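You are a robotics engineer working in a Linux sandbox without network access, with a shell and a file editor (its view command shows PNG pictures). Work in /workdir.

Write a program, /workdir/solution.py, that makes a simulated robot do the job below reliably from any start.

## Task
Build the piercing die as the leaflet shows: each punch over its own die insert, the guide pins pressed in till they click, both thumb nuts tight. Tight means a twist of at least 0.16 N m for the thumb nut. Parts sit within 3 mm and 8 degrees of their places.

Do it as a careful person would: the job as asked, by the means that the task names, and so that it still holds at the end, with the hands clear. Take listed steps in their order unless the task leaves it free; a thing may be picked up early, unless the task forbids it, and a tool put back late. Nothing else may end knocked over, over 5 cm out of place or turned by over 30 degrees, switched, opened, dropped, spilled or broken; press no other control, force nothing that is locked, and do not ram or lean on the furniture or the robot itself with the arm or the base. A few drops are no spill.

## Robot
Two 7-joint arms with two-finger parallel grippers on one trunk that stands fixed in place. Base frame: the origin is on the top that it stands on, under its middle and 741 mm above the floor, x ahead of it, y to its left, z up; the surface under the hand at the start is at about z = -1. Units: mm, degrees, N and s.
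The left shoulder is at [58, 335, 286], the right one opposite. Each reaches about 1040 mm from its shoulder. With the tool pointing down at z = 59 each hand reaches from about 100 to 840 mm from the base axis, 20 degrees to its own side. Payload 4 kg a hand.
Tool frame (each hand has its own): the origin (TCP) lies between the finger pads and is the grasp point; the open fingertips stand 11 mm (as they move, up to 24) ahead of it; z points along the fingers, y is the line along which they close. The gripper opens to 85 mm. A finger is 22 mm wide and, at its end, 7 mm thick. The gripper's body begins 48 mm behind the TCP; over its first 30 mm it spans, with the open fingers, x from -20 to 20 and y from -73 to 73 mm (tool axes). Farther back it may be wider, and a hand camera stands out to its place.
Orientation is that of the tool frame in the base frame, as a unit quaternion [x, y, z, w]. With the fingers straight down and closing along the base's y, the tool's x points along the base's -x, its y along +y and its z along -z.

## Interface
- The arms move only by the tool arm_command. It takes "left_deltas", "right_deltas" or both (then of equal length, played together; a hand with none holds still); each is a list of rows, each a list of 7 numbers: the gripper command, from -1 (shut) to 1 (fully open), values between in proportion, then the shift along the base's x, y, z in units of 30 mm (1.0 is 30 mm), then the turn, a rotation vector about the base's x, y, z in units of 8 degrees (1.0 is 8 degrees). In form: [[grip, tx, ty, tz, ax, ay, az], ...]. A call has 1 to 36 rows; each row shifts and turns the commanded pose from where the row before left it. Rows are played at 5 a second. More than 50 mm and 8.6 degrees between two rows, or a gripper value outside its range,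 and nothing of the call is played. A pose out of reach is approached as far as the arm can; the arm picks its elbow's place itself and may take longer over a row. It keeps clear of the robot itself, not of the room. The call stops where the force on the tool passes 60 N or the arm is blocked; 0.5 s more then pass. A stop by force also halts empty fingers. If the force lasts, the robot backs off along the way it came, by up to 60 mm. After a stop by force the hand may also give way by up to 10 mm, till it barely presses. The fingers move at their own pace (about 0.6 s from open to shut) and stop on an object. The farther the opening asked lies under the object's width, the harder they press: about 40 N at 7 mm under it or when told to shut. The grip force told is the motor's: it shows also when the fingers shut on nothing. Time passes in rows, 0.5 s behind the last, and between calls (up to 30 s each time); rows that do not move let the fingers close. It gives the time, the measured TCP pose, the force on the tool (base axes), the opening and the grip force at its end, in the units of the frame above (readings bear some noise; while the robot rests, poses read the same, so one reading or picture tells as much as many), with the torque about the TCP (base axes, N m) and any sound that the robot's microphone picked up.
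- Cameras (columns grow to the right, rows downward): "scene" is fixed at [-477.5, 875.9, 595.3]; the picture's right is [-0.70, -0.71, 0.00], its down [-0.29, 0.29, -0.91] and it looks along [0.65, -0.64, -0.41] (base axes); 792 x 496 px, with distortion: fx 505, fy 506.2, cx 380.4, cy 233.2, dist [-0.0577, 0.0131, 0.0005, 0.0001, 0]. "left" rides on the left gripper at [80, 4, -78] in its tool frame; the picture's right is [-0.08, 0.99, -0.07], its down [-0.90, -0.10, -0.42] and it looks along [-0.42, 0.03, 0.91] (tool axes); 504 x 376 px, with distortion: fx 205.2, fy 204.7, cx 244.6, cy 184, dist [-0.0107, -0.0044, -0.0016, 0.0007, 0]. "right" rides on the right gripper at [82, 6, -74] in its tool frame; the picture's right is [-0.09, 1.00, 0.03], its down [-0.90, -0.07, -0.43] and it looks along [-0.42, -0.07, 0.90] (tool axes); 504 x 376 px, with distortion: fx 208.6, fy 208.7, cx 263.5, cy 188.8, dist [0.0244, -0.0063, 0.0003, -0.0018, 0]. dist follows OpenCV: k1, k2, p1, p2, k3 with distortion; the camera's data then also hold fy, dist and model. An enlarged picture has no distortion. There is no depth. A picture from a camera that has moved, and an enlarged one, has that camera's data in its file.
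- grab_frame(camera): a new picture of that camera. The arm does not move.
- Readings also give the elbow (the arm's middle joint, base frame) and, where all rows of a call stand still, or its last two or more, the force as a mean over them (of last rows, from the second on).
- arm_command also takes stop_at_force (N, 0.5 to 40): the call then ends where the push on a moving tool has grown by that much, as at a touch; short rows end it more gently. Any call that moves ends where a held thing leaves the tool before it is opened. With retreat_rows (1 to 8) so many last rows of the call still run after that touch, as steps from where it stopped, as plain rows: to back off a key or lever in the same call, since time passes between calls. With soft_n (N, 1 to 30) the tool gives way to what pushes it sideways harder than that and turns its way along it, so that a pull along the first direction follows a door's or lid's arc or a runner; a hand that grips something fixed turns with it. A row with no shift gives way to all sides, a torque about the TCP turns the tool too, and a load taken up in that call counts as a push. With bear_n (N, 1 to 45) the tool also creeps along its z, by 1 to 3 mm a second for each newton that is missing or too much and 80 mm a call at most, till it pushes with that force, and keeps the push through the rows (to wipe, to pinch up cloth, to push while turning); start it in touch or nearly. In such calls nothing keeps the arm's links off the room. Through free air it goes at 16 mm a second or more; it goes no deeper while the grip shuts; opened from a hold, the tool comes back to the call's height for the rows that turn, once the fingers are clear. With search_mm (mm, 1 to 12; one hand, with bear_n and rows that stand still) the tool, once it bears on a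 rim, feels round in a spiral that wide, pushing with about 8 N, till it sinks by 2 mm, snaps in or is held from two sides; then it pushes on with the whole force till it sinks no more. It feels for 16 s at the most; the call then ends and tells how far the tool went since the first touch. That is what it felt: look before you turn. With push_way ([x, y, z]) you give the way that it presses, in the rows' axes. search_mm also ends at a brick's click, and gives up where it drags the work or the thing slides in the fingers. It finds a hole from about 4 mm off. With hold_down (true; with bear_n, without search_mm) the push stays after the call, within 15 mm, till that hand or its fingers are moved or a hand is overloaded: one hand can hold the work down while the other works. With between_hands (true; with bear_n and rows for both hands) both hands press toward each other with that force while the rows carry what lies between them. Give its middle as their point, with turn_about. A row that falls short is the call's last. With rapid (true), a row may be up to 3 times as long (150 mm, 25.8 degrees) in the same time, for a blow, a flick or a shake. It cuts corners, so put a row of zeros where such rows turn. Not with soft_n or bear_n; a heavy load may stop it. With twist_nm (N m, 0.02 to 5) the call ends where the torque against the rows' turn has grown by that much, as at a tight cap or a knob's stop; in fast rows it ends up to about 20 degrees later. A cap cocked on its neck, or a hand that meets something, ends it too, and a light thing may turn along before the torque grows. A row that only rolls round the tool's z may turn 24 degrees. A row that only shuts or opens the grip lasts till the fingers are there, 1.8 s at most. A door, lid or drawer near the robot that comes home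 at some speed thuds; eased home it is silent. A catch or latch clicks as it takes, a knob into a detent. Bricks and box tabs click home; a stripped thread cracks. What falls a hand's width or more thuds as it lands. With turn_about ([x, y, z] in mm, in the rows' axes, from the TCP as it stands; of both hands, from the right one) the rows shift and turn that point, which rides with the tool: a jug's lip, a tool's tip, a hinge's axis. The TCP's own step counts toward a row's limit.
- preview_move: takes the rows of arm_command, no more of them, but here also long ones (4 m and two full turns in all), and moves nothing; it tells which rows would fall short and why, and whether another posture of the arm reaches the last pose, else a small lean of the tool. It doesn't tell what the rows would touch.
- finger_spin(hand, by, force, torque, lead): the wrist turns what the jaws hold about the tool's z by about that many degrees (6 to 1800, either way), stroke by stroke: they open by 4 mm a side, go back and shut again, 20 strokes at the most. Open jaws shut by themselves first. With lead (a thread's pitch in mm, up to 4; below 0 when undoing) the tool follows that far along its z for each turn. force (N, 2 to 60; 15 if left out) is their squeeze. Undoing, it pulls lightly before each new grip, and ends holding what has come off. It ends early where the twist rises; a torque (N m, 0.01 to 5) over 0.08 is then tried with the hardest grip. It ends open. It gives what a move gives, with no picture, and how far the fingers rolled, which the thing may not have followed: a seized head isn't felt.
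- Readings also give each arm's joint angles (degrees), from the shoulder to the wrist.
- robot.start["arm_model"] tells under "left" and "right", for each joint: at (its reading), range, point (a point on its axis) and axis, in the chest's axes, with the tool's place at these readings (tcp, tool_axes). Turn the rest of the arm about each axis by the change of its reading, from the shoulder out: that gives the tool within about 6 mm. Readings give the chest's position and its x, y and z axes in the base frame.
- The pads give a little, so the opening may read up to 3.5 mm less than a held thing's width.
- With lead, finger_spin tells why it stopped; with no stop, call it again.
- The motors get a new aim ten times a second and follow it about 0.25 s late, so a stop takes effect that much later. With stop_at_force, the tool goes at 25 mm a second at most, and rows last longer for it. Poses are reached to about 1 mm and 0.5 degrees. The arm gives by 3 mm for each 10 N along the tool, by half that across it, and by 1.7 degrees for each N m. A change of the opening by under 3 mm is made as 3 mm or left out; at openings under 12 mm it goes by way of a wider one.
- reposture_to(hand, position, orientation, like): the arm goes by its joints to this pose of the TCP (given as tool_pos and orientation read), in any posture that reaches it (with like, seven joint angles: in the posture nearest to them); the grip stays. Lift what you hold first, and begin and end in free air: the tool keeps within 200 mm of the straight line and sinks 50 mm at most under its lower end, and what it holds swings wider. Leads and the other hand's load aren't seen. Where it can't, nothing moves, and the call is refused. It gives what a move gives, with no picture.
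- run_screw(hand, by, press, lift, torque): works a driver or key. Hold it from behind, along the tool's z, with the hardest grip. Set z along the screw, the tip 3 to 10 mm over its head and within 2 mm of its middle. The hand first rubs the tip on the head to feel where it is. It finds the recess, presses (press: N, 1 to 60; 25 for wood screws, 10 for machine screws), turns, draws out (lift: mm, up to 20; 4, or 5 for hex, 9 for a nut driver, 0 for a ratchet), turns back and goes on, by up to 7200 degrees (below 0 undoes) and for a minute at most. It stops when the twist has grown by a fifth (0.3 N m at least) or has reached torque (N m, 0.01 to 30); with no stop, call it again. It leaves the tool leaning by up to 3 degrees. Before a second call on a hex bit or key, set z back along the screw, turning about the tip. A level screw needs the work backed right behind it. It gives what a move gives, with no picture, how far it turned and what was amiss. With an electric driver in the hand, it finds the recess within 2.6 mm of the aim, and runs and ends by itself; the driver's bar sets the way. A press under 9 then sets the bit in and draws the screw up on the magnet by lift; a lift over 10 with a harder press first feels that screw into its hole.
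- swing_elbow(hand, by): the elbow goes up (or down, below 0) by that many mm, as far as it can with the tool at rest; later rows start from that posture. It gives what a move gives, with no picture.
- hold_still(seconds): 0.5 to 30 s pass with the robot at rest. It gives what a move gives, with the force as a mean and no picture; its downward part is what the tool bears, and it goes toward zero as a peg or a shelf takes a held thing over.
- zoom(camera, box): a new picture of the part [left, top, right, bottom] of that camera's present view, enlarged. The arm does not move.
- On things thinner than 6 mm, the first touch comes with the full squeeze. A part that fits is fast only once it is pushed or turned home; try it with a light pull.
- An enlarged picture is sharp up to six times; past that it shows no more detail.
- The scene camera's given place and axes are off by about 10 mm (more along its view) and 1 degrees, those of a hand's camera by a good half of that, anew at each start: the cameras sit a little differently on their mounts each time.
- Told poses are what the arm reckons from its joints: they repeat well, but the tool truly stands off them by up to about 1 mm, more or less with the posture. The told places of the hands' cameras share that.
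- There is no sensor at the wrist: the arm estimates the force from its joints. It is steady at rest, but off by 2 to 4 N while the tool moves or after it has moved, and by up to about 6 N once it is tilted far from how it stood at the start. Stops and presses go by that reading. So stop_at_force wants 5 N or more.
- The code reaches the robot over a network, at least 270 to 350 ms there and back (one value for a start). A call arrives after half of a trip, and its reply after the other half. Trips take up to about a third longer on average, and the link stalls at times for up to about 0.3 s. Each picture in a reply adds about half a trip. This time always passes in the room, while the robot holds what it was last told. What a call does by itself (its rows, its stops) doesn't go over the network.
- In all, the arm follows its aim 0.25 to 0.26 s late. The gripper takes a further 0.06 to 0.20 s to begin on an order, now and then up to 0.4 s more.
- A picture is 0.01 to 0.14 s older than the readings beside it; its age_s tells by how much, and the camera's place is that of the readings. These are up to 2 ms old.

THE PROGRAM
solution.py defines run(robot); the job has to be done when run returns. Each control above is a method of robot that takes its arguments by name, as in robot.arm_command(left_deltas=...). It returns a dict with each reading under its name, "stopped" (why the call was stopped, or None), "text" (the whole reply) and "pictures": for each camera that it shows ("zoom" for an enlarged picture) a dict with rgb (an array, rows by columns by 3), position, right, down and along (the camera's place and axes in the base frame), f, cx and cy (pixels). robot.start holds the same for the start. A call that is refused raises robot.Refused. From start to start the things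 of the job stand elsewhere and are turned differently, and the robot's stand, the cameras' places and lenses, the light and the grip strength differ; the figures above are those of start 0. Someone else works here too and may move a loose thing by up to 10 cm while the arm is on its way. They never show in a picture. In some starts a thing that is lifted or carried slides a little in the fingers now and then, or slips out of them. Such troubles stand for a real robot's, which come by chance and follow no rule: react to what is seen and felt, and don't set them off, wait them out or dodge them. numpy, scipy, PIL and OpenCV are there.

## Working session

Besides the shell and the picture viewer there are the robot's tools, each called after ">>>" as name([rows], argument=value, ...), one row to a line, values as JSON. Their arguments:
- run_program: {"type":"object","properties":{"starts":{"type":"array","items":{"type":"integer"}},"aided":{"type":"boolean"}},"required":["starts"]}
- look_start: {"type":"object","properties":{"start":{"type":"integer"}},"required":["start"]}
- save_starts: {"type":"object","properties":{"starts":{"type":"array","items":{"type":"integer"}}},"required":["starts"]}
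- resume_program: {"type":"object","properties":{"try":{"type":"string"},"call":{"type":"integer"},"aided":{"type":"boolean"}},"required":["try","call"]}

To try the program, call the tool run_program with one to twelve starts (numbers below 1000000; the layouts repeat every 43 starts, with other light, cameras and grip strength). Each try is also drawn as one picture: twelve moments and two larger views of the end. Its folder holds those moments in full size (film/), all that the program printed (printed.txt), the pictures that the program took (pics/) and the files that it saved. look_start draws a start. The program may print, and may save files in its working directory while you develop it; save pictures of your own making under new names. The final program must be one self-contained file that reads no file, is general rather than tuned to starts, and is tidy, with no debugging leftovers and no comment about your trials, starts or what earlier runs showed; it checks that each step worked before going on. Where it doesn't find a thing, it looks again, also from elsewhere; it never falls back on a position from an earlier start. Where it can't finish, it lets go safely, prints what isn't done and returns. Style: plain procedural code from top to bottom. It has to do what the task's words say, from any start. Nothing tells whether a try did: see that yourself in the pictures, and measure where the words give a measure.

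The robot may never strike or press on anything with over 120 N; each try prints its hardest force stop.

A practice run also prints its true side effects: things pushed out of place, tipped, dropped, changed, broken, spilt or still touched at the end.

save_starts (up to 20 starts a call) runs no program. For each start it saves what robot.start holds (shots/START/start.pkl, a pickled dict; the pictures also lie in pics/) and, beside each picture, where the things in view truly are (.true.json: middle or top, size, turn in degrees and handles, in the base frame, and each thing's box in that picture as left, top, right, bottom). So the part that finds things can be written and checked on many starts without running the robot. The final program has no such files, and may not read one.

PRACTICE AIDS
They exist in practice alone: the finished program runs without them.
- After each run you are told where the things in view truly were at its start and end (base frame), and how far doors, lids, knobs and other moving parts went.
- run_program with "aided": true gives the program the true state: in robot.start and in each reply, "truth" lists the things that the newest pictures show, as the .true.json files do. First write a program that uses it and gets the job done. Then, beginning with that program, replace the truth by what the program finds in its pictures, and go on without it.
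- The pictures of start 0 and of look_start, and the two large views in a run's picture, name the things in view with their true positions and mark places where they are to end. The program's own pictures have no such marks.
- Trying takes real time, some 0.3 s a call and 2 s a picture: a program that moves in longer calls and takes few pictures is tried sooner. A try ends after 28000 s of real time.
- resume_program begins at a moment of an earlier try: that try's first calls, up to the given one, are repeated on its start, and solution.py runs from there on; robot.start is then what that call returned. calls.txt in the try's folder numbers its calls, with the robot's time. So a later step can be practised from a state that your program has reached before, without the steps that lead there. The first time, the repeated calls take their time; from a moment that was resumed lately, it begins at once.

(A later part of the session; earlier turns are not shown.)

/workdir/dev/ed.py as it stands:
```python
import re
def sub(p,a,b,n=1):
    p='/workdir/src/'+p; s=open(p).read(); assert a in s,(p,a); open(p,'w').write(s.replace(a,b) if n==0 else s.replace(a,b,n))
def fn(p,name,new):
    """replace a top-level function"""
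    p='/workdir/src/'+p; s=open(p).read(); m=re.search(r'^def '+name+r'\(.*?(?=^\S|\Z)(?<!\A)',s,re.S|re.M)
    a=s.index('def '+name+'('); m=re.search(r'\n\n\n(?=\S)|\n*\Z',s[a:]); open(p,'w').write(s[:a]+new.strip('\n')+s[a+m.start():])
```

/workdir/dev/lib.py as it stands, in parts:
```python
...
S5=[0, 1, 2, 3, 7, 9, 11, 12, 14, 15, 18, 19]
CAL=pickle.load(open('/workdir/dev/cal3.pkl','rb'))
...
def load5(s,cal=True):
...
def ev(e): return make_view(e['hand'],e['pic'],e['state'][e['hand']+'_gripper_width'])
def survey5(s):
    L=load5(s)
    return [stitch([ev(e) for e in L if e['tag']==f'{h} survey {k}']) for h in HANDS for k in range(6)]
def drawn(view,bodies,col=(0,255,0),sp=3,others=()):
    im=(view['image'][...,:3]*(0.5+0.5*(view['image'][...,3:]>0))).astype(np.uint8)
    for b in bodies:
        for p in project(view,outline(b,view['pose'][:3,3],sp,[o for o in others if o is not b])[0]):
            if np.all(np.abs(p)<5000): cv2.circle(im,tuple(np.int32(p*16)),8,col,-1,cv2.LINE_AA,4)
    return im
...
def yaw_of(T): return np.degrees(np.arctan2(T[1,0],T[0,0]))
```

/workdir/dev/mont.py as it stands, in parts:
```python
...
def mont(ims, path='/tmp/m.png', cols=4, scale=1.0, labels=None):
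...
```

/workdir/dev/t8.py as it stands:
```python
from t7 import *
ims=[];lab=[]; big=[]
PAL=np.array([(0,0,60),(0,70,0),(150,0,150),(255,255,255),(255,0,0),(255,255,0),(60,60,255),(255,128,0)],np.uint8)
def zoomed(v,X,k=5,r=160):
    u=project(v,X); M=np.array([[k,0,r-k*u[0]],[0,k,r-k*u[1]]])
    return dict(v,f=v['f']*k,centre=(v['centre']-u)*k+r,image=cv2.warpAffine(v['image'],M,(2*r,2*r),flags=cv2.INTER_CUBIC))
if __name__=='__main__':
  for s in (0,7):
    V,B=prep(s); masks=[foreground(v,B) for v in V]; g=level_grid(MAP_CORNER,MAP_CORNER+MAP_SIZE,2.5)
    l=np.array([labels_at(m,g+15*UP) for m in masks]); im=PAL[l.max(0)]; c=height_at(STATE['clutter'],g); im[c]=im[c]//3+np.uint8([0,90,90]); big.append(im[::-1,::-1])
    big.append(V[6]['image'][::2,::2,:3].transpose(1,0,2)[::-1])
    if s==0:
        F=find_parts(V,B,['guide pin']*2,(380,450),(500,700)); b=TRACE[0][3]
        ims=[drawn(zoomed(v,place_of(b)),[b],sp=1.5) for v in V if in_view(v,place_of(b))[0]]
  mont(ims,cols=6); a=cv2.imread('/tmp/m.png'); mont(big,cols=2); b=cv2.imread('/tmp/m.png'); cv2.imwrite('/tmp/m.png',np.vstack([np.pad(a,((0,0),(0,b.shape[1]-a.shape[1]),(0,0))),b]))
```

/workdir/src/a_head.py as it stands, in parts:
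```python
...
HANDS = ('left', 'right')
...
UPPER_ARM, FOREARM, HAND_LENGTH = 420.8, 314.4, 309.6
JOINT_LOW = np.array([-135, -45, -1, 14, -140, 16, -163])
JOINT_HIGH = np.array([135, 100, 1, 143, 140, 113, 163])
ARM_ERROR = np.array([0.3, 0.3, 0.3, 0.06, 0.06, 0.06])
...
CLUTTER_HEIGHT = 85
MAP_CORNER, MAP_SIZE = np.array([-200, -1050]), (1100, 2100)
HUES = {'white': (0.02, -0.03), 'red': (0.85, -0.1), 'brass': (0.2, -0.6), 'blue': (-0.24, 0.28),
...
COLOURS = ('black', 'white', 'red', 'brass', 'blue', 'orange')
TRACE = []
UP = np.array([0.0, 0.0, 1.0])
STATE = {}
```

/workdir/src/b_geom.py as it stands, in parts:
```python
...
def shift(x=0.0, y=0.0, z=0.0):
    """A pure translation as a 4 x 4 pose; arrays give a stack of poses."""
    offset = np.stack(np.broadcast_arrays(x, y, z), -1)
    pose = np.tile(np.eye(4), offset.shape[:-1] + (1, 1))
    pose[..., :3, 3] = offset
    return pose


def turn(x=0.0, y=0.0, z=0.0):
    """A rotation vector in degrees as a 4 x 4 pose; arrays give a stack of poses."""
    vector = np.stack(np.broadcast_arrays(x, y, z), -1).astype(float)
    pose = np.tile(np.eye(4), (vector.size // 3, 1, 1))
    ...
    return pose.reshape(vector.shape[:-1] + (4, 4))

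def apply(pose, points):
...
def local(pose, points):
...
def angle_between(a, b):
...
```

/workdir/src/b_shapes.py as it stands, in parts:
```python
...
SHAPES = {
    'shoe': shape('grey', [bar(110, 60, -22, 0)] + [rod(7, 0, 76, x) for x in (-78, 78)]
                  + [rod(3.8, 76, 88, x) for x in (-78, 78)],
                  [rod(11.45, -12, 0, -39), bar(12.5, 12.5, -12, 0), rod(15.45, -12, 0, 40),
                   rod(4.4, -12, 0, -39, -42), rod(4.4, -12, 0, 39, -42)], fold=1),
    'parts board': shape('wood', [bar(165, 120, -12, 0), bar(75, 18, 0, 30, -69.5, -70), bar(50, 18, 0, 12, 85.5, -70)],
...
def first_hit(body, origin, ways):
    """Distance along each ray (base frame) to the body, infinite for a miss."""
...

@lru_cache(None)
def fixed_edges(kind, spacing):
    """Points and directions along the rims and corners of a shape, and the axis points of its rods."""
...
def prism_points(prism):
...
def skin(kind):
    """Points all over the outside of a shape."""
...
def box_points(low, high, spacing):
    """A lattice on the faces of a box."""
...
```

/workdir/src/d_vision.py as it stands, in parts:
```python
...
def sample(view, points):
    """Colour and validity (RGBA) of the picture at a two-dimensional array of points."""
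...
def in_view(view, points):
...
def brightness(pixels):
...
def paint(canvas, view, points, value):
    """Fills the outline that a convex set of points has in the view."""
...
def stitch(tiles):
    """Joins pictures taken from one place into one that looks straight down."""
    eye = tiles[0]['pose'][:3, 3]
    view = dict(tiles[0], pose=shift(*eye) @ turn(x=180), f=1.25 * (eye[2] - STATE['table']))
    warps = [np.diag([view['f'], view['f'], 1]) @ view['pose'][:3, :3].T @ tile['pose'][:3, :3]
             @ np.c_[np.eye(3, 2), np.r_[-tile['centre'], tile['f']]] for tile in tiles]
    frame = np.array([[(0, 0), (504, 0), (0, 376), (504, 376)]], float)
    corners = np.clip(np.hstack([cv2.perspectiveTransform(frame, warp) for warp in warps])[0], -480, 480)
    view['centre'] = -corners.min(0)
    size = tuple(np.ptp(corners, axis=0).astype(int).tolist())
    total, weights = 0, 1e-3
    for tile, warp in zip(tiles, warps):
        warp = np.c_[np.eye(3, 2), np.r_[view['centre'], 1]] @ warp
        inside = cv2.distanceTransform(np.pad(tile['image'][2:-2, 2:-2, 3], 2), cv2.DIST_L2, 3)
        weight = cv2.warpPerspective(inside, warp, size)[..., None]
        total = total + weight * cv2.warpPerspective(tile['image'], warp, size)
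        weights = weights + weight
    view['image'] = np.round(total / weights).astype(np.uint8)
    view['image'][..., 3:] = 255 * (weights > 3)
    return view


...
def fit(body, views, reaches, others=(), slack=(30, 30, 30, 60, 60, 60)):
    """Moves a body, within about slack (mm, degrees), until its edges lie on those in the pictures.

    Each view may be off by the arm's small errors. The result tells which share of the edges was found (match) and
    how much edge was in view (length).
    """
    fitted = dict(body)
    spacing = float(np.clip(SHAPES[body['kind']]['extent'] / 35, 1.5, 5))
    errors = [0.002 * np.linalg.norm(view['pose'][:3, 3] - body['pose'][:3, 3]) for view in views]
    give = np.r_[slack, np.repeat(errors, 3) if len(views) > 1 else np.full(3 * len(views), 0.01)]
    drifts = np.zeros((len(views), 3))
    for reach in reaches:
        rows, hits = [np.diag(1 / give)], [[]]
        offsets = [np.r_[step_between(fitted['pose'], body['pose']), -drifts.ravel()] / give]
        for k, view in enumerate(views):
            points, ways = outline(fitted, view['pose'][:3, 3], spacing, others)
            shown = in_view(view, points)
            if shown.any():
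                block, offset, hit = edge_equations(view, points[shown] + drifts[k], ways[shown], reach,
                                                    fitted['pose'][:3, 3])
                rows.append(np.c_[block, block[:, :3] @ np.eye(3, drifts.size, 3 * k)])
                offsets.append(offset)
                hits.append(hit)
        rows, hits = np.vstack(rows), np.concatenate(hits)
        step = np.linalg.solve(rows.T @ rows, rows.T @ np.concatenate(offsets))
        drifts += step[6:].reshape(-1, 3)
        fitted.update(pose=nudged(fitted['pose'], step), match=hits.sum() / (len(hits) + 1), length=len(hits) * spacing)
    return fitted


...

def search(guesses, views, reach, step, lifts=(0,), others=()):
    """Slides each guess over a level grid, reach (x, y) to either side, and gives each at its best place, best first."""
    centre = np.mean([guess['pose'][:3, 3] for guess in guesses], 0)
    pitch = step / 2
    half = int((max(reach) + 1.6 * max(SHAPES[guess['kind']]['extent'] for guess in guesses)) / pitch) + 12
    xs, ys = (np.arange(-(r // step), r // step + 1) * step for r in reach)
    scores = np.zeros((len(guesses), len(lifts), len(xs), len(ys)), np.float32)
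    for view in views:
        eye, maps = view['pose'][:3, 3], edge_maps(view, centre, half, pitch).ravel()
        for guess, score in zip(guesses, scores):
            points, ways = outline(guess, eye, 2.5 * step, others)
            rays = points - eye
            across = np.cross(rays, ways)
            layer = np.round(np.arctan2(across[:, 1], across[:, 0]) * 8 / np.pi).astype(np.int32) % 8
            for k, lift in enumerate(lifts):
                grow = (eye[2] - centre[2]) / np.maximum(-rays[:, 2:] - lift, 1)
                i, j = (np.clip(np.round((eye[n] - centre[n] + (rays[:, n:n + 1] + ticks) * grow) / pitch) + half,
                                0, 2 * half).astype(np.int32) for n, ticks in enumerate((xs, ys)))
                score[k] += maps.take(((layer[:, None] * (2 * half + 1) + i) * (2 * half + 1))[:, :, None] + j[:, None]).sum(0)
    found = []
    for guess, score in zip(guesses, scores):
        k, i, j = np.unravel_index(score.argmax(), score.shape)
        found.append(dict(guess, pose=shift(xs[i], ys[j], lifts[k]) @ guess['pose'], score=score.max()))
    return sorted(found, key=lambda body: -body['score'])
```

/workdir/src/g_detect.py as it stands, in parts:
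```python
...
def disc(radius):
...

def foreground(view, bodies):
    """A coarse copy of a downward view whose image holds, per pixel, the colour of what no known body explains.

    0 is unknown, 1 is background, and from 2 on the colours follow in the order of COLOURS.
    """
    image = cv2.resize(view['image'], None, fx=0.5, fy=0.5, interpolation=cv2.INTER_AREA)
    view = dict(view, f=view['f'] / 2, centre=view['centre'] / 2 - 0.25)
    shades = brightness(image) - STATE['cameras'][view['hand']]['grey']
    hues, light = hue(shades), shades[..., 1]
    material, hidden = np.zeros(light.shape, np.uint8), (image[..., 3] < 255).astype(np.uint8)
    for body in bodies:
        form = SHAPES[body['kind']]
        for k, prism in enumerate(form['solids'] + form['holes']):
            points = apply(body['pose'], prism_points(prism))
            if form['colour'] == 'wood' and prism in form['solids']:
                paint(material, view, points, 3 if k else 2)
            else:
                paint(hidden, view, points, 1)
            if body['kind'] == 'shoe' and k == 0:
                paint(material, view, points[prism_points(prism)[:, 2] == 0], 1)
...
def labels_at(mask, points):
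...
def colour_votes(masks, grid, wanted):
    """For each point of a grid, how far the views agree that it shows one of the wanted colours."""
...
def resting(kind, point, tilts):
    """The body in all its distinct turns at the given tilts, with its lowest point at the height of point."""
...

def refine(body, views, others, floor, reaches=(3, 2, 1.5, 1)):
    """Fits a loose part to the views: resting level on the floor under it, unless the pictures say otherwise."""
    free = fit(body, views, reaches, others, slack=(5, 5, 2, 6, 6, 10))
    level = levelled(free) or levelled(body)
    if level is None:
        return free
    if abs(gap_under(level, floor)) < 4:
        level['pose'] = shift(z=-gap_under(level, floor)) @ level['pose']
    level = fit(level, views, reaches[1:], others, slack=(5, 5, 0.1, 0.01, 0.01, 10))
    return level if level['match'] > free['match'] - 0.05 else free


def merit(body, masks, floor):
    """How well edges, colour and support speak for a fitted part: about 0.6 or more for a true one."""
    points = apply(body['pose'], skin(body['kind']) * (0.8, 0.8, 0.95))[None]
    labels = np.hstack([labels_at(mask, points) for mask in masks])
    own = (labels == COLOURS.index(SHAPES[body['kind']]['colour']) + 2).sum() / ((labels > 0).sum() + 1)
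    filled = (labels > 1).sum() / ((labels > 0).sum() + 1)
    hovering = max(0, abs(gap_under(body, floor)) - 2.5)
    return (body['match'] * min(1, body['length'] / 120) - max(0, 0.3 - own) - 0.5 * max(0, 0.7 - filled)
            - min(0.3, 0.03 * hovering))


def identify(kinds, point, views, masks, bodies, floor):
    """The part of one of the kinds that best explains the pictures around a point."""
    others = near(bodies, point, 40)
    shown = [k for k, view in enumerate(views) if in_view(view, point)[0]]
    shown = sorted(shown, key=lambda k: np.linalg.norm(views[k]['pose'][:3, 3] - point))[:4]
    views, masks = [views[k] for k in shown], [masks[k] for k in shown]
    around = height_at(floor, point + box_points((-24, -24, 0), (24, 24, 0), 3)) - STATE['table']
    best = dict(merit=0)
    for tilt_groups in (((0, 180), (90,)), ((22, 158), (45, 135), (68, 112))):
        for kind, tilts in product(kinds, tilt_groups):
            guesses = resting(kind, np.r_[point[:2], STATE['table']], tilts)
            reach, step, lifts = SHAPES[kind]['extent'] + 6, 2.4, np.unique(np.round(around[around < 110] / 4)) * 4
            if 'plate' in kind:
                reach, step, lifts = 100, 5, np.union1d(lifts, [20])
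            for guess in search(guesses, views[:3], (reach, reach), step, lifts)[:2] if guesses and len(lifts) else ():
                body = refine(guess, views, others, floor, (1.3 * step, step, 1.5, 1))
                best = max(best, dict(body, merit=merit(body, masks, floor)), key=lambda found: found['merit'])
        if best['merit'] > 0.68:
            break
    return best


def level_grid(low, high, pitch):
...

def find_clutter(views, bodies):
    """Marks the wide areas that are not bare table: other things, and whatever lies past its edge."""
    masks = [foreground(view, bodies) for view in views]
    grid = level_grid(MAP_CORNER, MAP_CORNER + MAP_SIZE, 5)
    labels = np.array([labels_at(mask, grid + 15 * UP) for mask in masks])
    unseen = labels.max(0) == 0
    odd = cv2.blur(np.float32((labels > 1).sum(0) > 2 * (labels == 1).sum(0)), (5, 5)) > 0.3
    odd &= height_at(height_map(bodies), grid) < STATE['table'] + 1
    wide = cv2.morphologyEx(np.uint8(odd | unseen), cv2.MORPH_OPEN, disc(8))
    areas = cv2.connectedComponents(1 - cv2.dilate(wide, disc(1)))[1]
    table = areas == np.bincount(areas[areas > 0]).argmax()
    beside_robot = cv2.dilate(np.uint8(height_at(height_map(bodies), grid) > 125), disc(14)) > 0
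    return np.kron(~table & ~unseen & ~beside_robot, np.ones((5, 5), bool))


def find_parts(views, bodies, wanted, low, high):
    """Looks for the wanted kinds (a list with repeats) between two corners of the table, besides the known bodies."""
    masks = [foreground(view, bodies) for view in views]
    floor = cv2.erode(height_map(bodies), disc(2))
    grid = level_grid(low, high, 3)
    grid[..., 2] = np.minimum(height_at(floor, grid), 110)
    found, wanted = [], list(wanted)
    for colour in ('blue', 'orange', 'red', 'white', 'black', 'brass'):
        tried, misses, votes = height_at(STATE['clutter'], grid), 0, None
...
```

```bash
cd /workdir/src; cat > f_world.py <<'E'


# ---------------------------------------------------------------- what stands where

def place_of(body):
    return body['pose'][:3, 3]


def moved(pose, body):
    return dict(body, pose=pose @ body['pose'])


def near(bodies, point, distance):
    return [body for body in bodies if distance_to(body, point) < distance]


def die():
    """The shoe, once it is found, and the parts built onto it."""
    shoe = STATE['shoe']
    return [shoe] + [moved(shoe['pose'], part) for part in STATE['built']] if shoe else []


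def scene(without=None):
    return [body for body in STATE['robot parts'] + STATE['fixtures'] + die() + STATE['loose'] if body is not without]


def forget(part):
    STATE['loose'] = [other for other in STATE['loose'] if other is not part]


def floor_at(points):
    """Height of the nearest surface under each point that a part can rest on."""
    drop = points[..., 2] - STATE['table']
    for body in STATE['fixtures'] + die():
        drop = np.minimum(drop, first_hit(body, points, -UP))
    return points[..., 2] - drop


def gap_under(body):
    points = apply(body['pose'], skin(body['kind']))
    points = points[points[:, 2] < points[:, 2].min() + 2]
    return (points[:, 2] - floor_at(points + 5 * UP)).min()


def clutter_distance(points):
    """Level distance to the nearest area that is not bare table."""
    cells = np.clip(((points[..., :2] - MAP_CORNER) / MAP_CELL).astype(int), 0, MAP_SIZE // MAP_CELL - 1)
    return STATE['clutter'][cells[..., 0], cells[..., 1]]
E
cd ../dev; python - <<'E'
from ed import *
sub('a_head.py',"MAP_CORNER, MAP_SIZE = np.array([-200, -1050]), (1100, 2100)","MAP_CORNER, MAP_SIZE, MAP_CELL = np.array([-200, -1050]), np.array([1100, 2100]), 5")
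sub('a_head.py',"[-135, -45, -1, 14, -140, 16, -163]","[-82, -45, -90, 14, -140, 16, -163]")
sub('a_head.py',"[135, 100, 1, 143, 140, 113, 163]","[135, 100, 90, 142, 140, 113, 163]")
sub('b_shapes.py','''@lru_cache(None)
def fixed_edges''','''def distance_to(body, points):
    """Distance of each point (base frame) from a body, its holes counted as solid."""
    px, py, pz = np.moveaxis(local(body['pose'], points), -1, 0)
    best = np.inf
    for x, y, z0, z1, a, b, _ in SHAPES[body['kind']]['solids']:
        dx, dy = np.abs(px - x), np.abs(py - y)
        side = np.hypot(np.maximum(dx - a, 0), np.maximum(dy - b, 0)) if b else np.maximum(np.hypot(dx, dy) - a, 0)
        best = np.minimum(best, np.hypot(side, pz - np.clip(pz, z0, z1)))
    return best


@lru_cache(None)
def fixed_edges''')
sub('d_vision.py','''def search(guesses, views, reach, step, lifts=(0,), others=()):
    """Slides each guess over a level grid, reach (x, y) to either side, and gives each at its best place, best first."""''','''def search(guesses, views, reach, step, lifts=(0,), others=(), touching=None):
    """Slides each guess over a level grid, reach (x, y) to either side, and gives each at its best place, best first.

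    With touching, only places count at which the body comes close to that point.
    """''')
sub('d_vision.py','''    found = []
    for guess, score in zip(guesses, scores):
        k, i, j = np.unravel_index(score.argmax(), score.shape)
        found.append(dict(guess, pose=shift(xs[i], ys[j], lifts[k]) @ guess['pose'], score=score.max()))''','''    found = []
    offsets = np.stack(np.meshgrid(lifts, xs, ys, indexing='ij'), -1).reshape(-1, 3)[:, (1, 2, 0)]
    for guess, score in zip(guesses, scores.reshape(len(guesses), -1)):
        if touching is not None:
            score -= np.maximum(distance_to(guess, touching - offsets) - 10, 0) * 10
        found.append(dict(guess, pose=shift(*offsets[score.argmax()]) @ guess['pose'], score=score.max()))''')
sub('d_vision.py','''    errors = [0.002 * np.linalg.norm(view['pose'][:3, 3] - body['pose'][:3, 3]) for view in views]
    give = np.r_[slack, np.repeat(errors, 3) if len(views) > 1 else np.full(3 * len(views), 0.01)]''','''    eyes = np.array([view['pose'][:3, 3] for view in views])
    give = np.r_[slack, np.full(3 * len(views), min(0.8, 0.02 + 0.002 * np.ptp(eyes, axis=0).max()))]''')
sub('d_vision.py',"f=1.25 * (eye[2] - STATE['table']))","f=520)")
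sub('g_detect.py',"def refine(body, views, others, floor, reaches","def refine(body, views, others, reaches")
sub('g_detect.py',"gap_under(level, floor)","gap_under(level)",0)
sub('g_detect.py',"def merit(body, masks, floor)","def merit(body, masks)")
sub('g_detect.py',"gap_under(body, floor)","gap_under(body)",0)
fn('g_detect.py','identify','''
def identify(kinds, point, views, masks):
    """The part of one of the kinds that best explains the pictures around a point."""
    others = near(scene(), point, 70)
    shown = [k for k, mask in enumerate(masks) if labels_at(mask, point[None, None])[0, 0]]
    shown = sorted(shown, key=lambda k: np.linalg.norm(place_of(views[k]) - point))[:4]
    views, masks = [views[k] for k in shown], [masks[k] for k in shown]
    floors = floor_at(point + box_points((-24, -24, 15), (24, 24, 15), 3)) - STATE['table']
    best = dict(merit=0)
    for tilt_groups in (((0, 180), (90,)), ((22, 158), (45, 135), (68, 112))) if shown else ():
        for kind, tilts in product(kinds, tilt_groups):
            guesses = resting(kind, np.r_[point[:2], STATE['table']], tilts)
            reach, step, lifts = SHAPES[kind]['extent'] + 6, 2.4, np.unique(np.round(floors / 4)) * 4
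            if 'plate' in kind:
                step, lifts = 5, np.union1d(lifts, [20])
            for guess in search(guesses, views[:3], (reach, reach), step, lifts, touching=point)[:2] if guesses else ():
                body = refine(guess, views, others, (1.3 * step, step, 1.5, 1))
                best = max(best, dict(body, merit=merit(body, masks)), key=lambda found: found['merit'])
        if best['merit'] > 0.68:
            break
    return best
''')
fn('g_detect.py','find_clutter','''
def map_clutter(views):
    """Notes the wide areas that are not bare table: other things, and whatever lies past its edge."""
    grid = level_grid(MAP_CORNER, MAP_CORNER + MAP_SIZE, MAP_CELL) + 15 * UP
    labels = np.array([labels_at(foreground(view), grid) for view in views])
    unseen = labels.max(0) == 0
    odd = cv2.blur(np.float32((labels > 1).sum(0) > 2 * (labels == 1).sum(0)), (5, 5)) > 0.3
    odd &= floor_at(grid + 100 * UP) < STATE['table'] + 1
    wide = cv2.morphologyEx(np.uint8(odd | unseen), cv2.MORPH_OPEN, disc(8))
    areas = cv2.connectedComponents(1 - cv2.dilate(wide, disc(1)))[1]
    table = areas == np.bincount(areas[areas > 0], minlength=2).argmax()
    beside_robot = np.min([distance_to(body, grid) for body in STATE['robot parts']], 0) < 70
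    STATE['clutter'] = MAP_CELL * cv2.distanceTransform(np.uint8(table | unseen | beside_robot), cv2.DIST_L2, 3)
''')
fn('g_detect.py','find_parts','''
def find_parts(views, wanted, low, high):
    """Adds to the loose parts those of the wanted kinds (a list with repeats) that show between two corners.

    Returns the points at which something of a wanted colour showed but could not be made out, the likeliest first.
    """
    masks = [foreground(view) for view in views]
    grid = level_grid(low, high, 3)
    grid[..., 2] = floor_at(grid + 105 * UP)
    busy = cv2.blur(colour_votes(masks, grid, COLOURS), (31, 31)) * (grid[..., 2] < STATE['table'] + 1)
    wanted, doubts = list(wanted), []
    for colour in ('blue', 'orange', 'red', 'white', 'black', 'brass'):
        lifts = (8, 20, 48) if colour == 'black' else (8, 20)
        votes = np.array([cv2.GaussianBlur(colour_votes(masks, grid + lift * UP, [colour]), (0, 0), 2) for lift in lifts])
        votes *= np.exp(-(busy / 0.25) ** 2) * (clutter_distance(grid) > 0)
        misses = 0
        while misses < 6 and votes.max() > 0.08 and (kinds := {k for k in wanted if SHAPES[k]['colour'] == colour}):
            k, i, j = np.unravel_index(votes.argmax(), votes.shape)
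            point = grid[i, j] + lifts[k] * UP
            vote = votes[k, i, j]
            votes *= np.linalg.norm(grid[..., :2] - point[:2], axis=2) > 14
            if colour_votes(masks, point + box_points((-6, -6, 0), (6, 6, 0), 3)[None], [colour]).mean() < 0.05:
                continue
            body = identify(sorted(kinds), point, views, masks)
            TRACE.append((colour, point, vote, body))
            if body['merit'] < 0.5:
                misses += 1
                doubts.append((body['merit'], colour, point))
                continue
            STATE['loose'].append(body)
            wanted.remove(body['kind'])
            for mask, solid in product(masks, SHAPES[body['kind']]['solids']):
                paint(mask['image'], mask, apply(body['pose'], prism_points(solid) * 1.05), 0)
    colours = [SHAPES[kind]['colour'] for kind in wanted]
    return [point for _, colour, point in sorted(doubts, key=lambda doubt: -doubt[0]) if colour in colours]
''')
sub('g_detect.py',"def foreground(view, bodies):","def foreground(view):")
sub('g_detect.py',"    for body in bodies:\n        form","    for body in scene():\n        form")
E
cat > t7.py <<'E'
from lib import *
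FIX=pickle.load(open('/workdir/dev/fix5.pkl','rb'))
NM={'small round die insert':'small insert','square die insert':'square insert','large round die insert':'large insert','pillar spacer':'spacer','urethane spring':'spring','pillar collar':'collar','thumb nut':'thumb nut','small round piercing punch':'small punch','square piercing punch':'square punch','large round piercing punch':'large punch','stripper plate':'stripper plate','punch holder plate':'holder plate','backing plate':'backing plate','guide pin':'guide pin'}
ALLK=list(NM.values())+['spacer','spring','collar','thumb nut','guide pin']
def prep(s):
    V=survey5(s); L=load5(s); B=[fit(b,V,(2,1.5),slack=(30,30,5,.1,.1,20)) for b in FIX[s]]
    lf=B[3]['pose']; B.append(dict(kind='leaflet foot',pose=shift(*lf[:2,3],STATE['table'])@turn(z=yaw_of(lf))))
    STATE.update(shoe=B[0],fixtures=B[1:],built=[],loose=[],held=None); STATE['robot parts']=[dict(kind='arm base',pose=shift(60,y,0)) for y in (330,-330)]+[dict(kind='post',pose=shift())]
    g=np.array([[(x,y,0) for x in range(-100,101,20) for y in (-50,-28,28,50)]])
    for h in HANDS:
        px=np.vstack([sample(ev([e for e in L if e['tag']==f'{h} cal {k}'][0]),apply(B[0]['pose'],g))[0] for k in range(3)]); STATE['cameras'][h]['grey']=np.median(brightness(px[px[:,3]==255]),0)
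    map_clutter(V)
    return V,B
if __name__=='__main__':
  for s in [int(a) for a in sys.argv[1:]] or S5:
    V,B=prep(s); TRACE.clear(); t=time.time(); y=B[0]['pose'][1,3]
    find_parts(V,ALLK,(20,y-720),(680,y+620)); F=STATE['loose']; miss=list(ALLK); [miss.remove(b['kind']) for b in F]; print('==',s,len(F),'found',round(time.time()-t),'s',miss)
    tr=[t for t in CAL[s,'truth'] if t['name'] in NM]; ok=[]; no=[]
    for c,p,v,b in TRACE:
        if 'pose' not in b: no.append(0); continue
        t=min(tr,key=lambda t:np.linalg.norm(t['centre']-place_of(b))); e=np.linalg.norm(t['centre']-place_of(b)); tilt=angle_between(b['pose'][:3,2],UP)
        if e>40 and b['merit']>.62 and b['kind'] in('thumb nut','guide pin') or e<2.5 and NM[t['name']]==b['kind'] and abs(tilt-t['tilt'])<5 and b['merit']>.55: ok.append(round(b['merit']*100)); continue
        if e>40 and b['merit']<.3: no.append(round(b['merit']*100)); continue
        print('  ',b['kind'],place_of(b).round(),'vote %.2f merit %.2f match %.2f len %d tilt %d'%(v,b['merit'],b['match'],b['length'],tilt),'|',(t['name'],round(e),t['tilt']) if e<40 else '-')
    print('   ok',ok,'no',no); pickle.dump({k:v for k,v in STATE.items()},open(f'world{s}.pkl','wb'))
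E
(python t7.py 0 1 2 3 7 9 > /tmp/a.txt 2>&1 &  python t7.py 11 12 14 15 18 19 > /tmp/b.txt 2>&1; wait); cat /tmp/a.txt /tmp/b.txt
```

```text
== 0 17 found 15 s ['guide pin', 'guide pin']
   large insert [251. 527.  20.] vote 0.52 merit 0.77 match 0.77 len 795 tilt 0 | ('large round die insert', 3, 0)
   small insert [176. 593.  20.] vote 0.45 merit 0.60 match 0.65 len 346 tilt 0 | ('small round die insert', 3, 0)
   spacer [340. 834.  13.] vote 0.40 merit 0.35 match 0.35 len 382 tilt 66 | -
   guide pin [427. 620.  17.] vote 0.55 merit 0.34 match 0.34 len 603 tilt 89 | -
   guide pin [459. 509.  12.] vote 0.52 merit 0.31 match 0.31 len 250 tilt 0 | ('guide pin', 8, 90)
   guide pin [461. 504.  17.] vote 0.31 merit 0.39 match 0.39 len 309 tilt 90 | ('guide pin', 2, 90)
   guide pin [427. 623.  17.] vote 0.29 merit 0.40 match 0.40 len 603 tilt 89 | -
   guide pin [427. 620.  20.] vote 0.23 merit 0.35 match 0.37 len 541 tilt 77 | -
   guide pin [426. 622.  18.] vote 0.20 merit 0.39 match 0.39 len 544 tilt 81 | -
   ok [77, 81, 80, 85, 73, 64, 60, 68, 79, 75, 61, 69, 64, 69, 66] no []
== 1 19 found 11 s []
   guide pin [392. 177.  14.] vote 0.52 merit 0.60 match 0.60 len 601 tilt 89 | -
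   ok [81, 84, 79, 87, 88, 67, 75, 73, 66, 78, 83, 83, 79, 69, 79, 68, 76, 81] no []
== 2 19 found 13 s []
   spring [236. 631.  17.] vote 0.68 merit 0.85 match 0.85 len 912 tilt 0 | ('urethane spring', 3, 0)
   small punch [579. 786.  18.] vote 0.53 merit 0.33 match 0.44 len 210 tilt 135 | -
   small punch [641. 789.  11.] vote 0.49 merit 0.41 match 0.66 len 88 tilt 113 | -
   small punch [571. 790.  11.] vote 0.48 merit 0.33 match 0.37 len 210 tilt 114 | -
   guide pin [355. 607.  11.] vote 0.54 merit 0.53 match 0.53 len 600 tilt 89 | -
   guide pin [470. 425.  12.] vote 0.53 merit 0.51 match 0.51 len 468 tilt 89 | -
   ok [86, 75, 84, 87, 68, 72, 66, 61, 58, 76, 78, 66, 72, 80, 78, 76] no []
== 3 19 found 13 s []
   small punch [681. 458.  17.] vote 0.61 merit 0.46 match 0.46 len 168 tilt 134 | -
   small punch [677. 452.  19.] vote 0.47 merit 0.38 match 0.38 len 168 tilt 20 | -
   small punch [685. 447.  18.] vote 0.47 merit 0.41 match 0.49 len 135 tilt 134 | -
   guide pin [343. 438.  11.] vote 0.56 merit 0.54 match 0.54 len 546 tilt 89 | -
   ok [87, 78, 88, 87, 84, 68, 77, 72, 75, 63, 79, 75, 71, 70, 74, 61, 78, 76] no [27]
== 7 18 found 12 s ['guide pin']
   guide pin [241. 659.  14.] vote 0.56 merit 0.60 match 0.60 len 667 tilt 90 | -
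   guide pin [448. 605.  15.] vote 0.53 merit 0.47 match 0.47 len 298 tilt 89 | -
   guide pin [448. 605.  15.] vote 0.31 merit 0.47 match 0.47 len 298 tilt 89 | -
   ok [84, 83, 87, 92, 89, 73, 81, 81, 70, 71, 79, 77, 81, 71, 81, 80, 74] no [22, 21, 26, 15]
== 9 19 found 10 s []
   ok [84, 80, 87, 92, 91, 83, 69, 79, 73, 68, 86, 85, 82, 74, 85, 81, 78, 63, 68] no []
== 11 17 found 13 s ['guide pin', 'guide pin']
   guide pin [484. 327.  14.] vote 0.53 merit 0.48 match 0.48 len 442 tilt 89 | ('guide pin', 2, 90)
   guide pin [538. 274.  14.] vote 0.50 merit 0.42 match 0.42 len 303 tilt 89 | ('guide pin', 1, 90)
   guide pin [485. 327.  14.] vote 0.25 merit 0.45 match 0.45 len 405 tilt 81 | ('guide pin', 2, 90)
   guide pin [538. 274.  14.] vote 0.21 merit 0.45 match 0.45 len 303 tilt 89 | ('guide pin', 1, 90)
   guide pin [538. 274.  14.] vote 0.19 merit 0.45 match 0.45 len 303 tilt 89 | ('guide pin', 1, 90)
   guide pin [484. 327.  14.] vote 0.16 merit 0.48 match 0.48 len 442 tilt 89 | ('guide pin', 2, 90)
   ok [86, 79, 90, 89, 89, 77, 68, 80, 75, 61, 82, 81, 76, 75, 78, 77, 77] no []
== 12 19 found 12 s []
   guide pin [570. 231.   3.] vote 0.53 merit 0.44 match 0.44 len 612 tilt 116 | -
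   guide pin [570. 230.   6.] vote 0.29 merit 0.37 match 0.37 len 510 tilt 130 | -
   guide pin [570. 231.   3.] vote 0.20 merit 0.56 match 0.56 len 445 tilt 117 | -
   ok [89, 77, 87, 89, 86, 68, 65, 69, 68, 63, 81, 78, 77, 77, 74, 79, 75, 63] no []
== 14 19 found 11 s []
   guide pin [353. 385.  12.] vote 0.57 merit 0.52 match 0.52 len 597 tilt 90 | -
   ok [79, 85, 90, 79, 84, 69, 81, 80, 77, 63, 84, 82, 65, 76, 81, 77, 59, 80] no []
== 15 14 found 14 s ['collar', 'backing plate', 'guide pin', 'collar', 'guide pin']
   backing plate [ 461. -527.   19.] vote 0.41 merit 0.47 match 0.73 len 1906 tilt 0 | ('backing plate', 1, 0)
   backing plate [ 460. -527.   19.] vote 0.31 merit 0.44 match 0.71 len 1659 tilt 0 | ('backing plate', 1, 0)
   backing plate [ 461. -527.   19.] vote 0.28 merit 0.46 match 0.72 len 1906 tilt 0 | ('backing plate', 1, 0)
   backing plate [ 461. -527.   19.] vote 0.19 merit 0.45 match 0.71 len 1906 tilt 0 | ('backing plate', 2, 0)
   backing plate [ 460. -527.   19.] vote 0.18 merit 0.42 match 0.70 len 1659 tilt 0 | ('backing plate', 1, 0)
   spacer [ 574. -354.   33.] vote 0.30 merit 0.40 match 0.40 len 190 tilt 67 | -
   spacer [488. 166.  16.] vote 0.30 merit 0.54 match 0.54 len 616 tilt 0 | ('pillar spacer', 2, 0)
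   collar [ 468. -481.   18.] vote 0.70 merit 0.43 match 0.43 len 354 tilt 82 | -
   collar [ 471. -515.   18.] vote 0.69 merit 0.43 match 0.43 len 355 tilt 97 | ('backing plate', 16, 0)
   collar [ 472. -525.   18.] vote 0.69 merit 0.44 match 0.44 len 357 tilt 97 | ('backing plate', 12, 0)
   collar [ 447. -526.   19.] vote 0.69 merit 0.43 match 0.43 len 355 tilt 79 | ('backing plate', 13, 0)
   guide pin [ 479. -552.   13.] vote 0.68 merit 0.18 match 0.30 len 337 tilt 89 | ('backing plate', 33, 0)
   collar [ 474. -495.   18.] vote 0.68 merit 0.22 match 0.24 len 357 tilt 90 | ('backing plate', 34, 0)
   ok [75, 82, 75, 86, 70, 73, 61, 57, 79, 73, 67, 64, 72] no [0]
== 18 18 found 14 s ['small punch']
   thumb nut [468. 718.  12.] vote 0.60 merit 0.49 match 0.49 len 148 tilt 89 | -
   square punch [493. 716.  13.] vote 0.58 merit 0.51 match 0.51 len 385 tilt 106 | -
   small punch [218. 409.  35.] vote 0.57 merit 0.31 match 0.31 len 651 tilt 0 | ('square piercing punch', 2, 0)
   small punch [462. 716.  23.] vote 0.55 merit 0.41 match 0.41 len 222 tilt 179 | -
   small punch [580. 702.  14.] vote 0.48 merit 0.43 match 0.43 len 157 tilt 111 | -
   small punch [469. 700.  24.] vote 0.48 merit 0.39 match 0.39 len 151 tilt 2 | -
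   guide pin [350. 528.  15.] vote 0.55 merit 0.53 match 0.53 len 601 tilt 89 | -
   ok [88, 86, 88, 88, 82, 60, 74, 75, 82, 76, 83, 76, 79, 76, 65, 81] no [0]
== 19 19 found 12 s []
   ok [83, 81, 87, 86, 85, 66, 75, 64, 64, 71, 84, 77, 75, 82, 75, 79, 80, 64, 60] no []
```

```bash
cd /workdir/dev; cat > t9.py <<'E'
from t8 import *
ims=[]
for s,lo,hi in ((0,(380,590),(500,700)),(12,(520,200),(620,270)),(11,(450,300),(520,350))):
    V,B=prep(s); TRACE.clear(); find_parts(V,['guide pin'],lo,hi); b=TRACE[0][3]
    ims+=[drawn(zoomed(v,place_of(b),6,130),[b],sp=2) for v in V if in_view(v,place_of(b))[0]][:2]
V,B=prep(15); X=np.array([440,-527,19.])
ims+=[zoomed(v,X,.8,130)['image'][...,:3] for v in V if in_view(v,X)[0]][:3]
for v in V:
    if in_view(v,X)[0]: print(sample(v,np.array([[[461,-527,23.],[400,-420,7]]]))[0],STATE['cameras'][v['hand']]['grey'])
V,B=prep(18); X=np.array([480,716,12.])
ims+=[zoomed(v,X,.8,130)['image'][...,:3] for v in V if in_view(v,X)[0]][:3]
L=pickle.load(open('/workdir/runs/006_start11/log.pkl','rb'))
ims+=[cv2.resize(e['pic']['rgb'],(260,260)) for e in L if e['tag'] in('pin before','pin held','pin hover','nut before','nut held','spacer held')]
mont(ims,cols=6)
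E
python t9.py
```

```text
[[  0   0   0   0]
 [239 213 145 255]] [5.19 5.22 5.16]
[[255 219 119 255]
 [255 232 157 255]] [5.19 5.22 5.16]
[[255 212 131 255]
 [252 227 155 255]] [5.19 5.22 5.16]
[[  0   0   0   0]
 [254 227 154 255]] [5.19 5.22 5.16]
```

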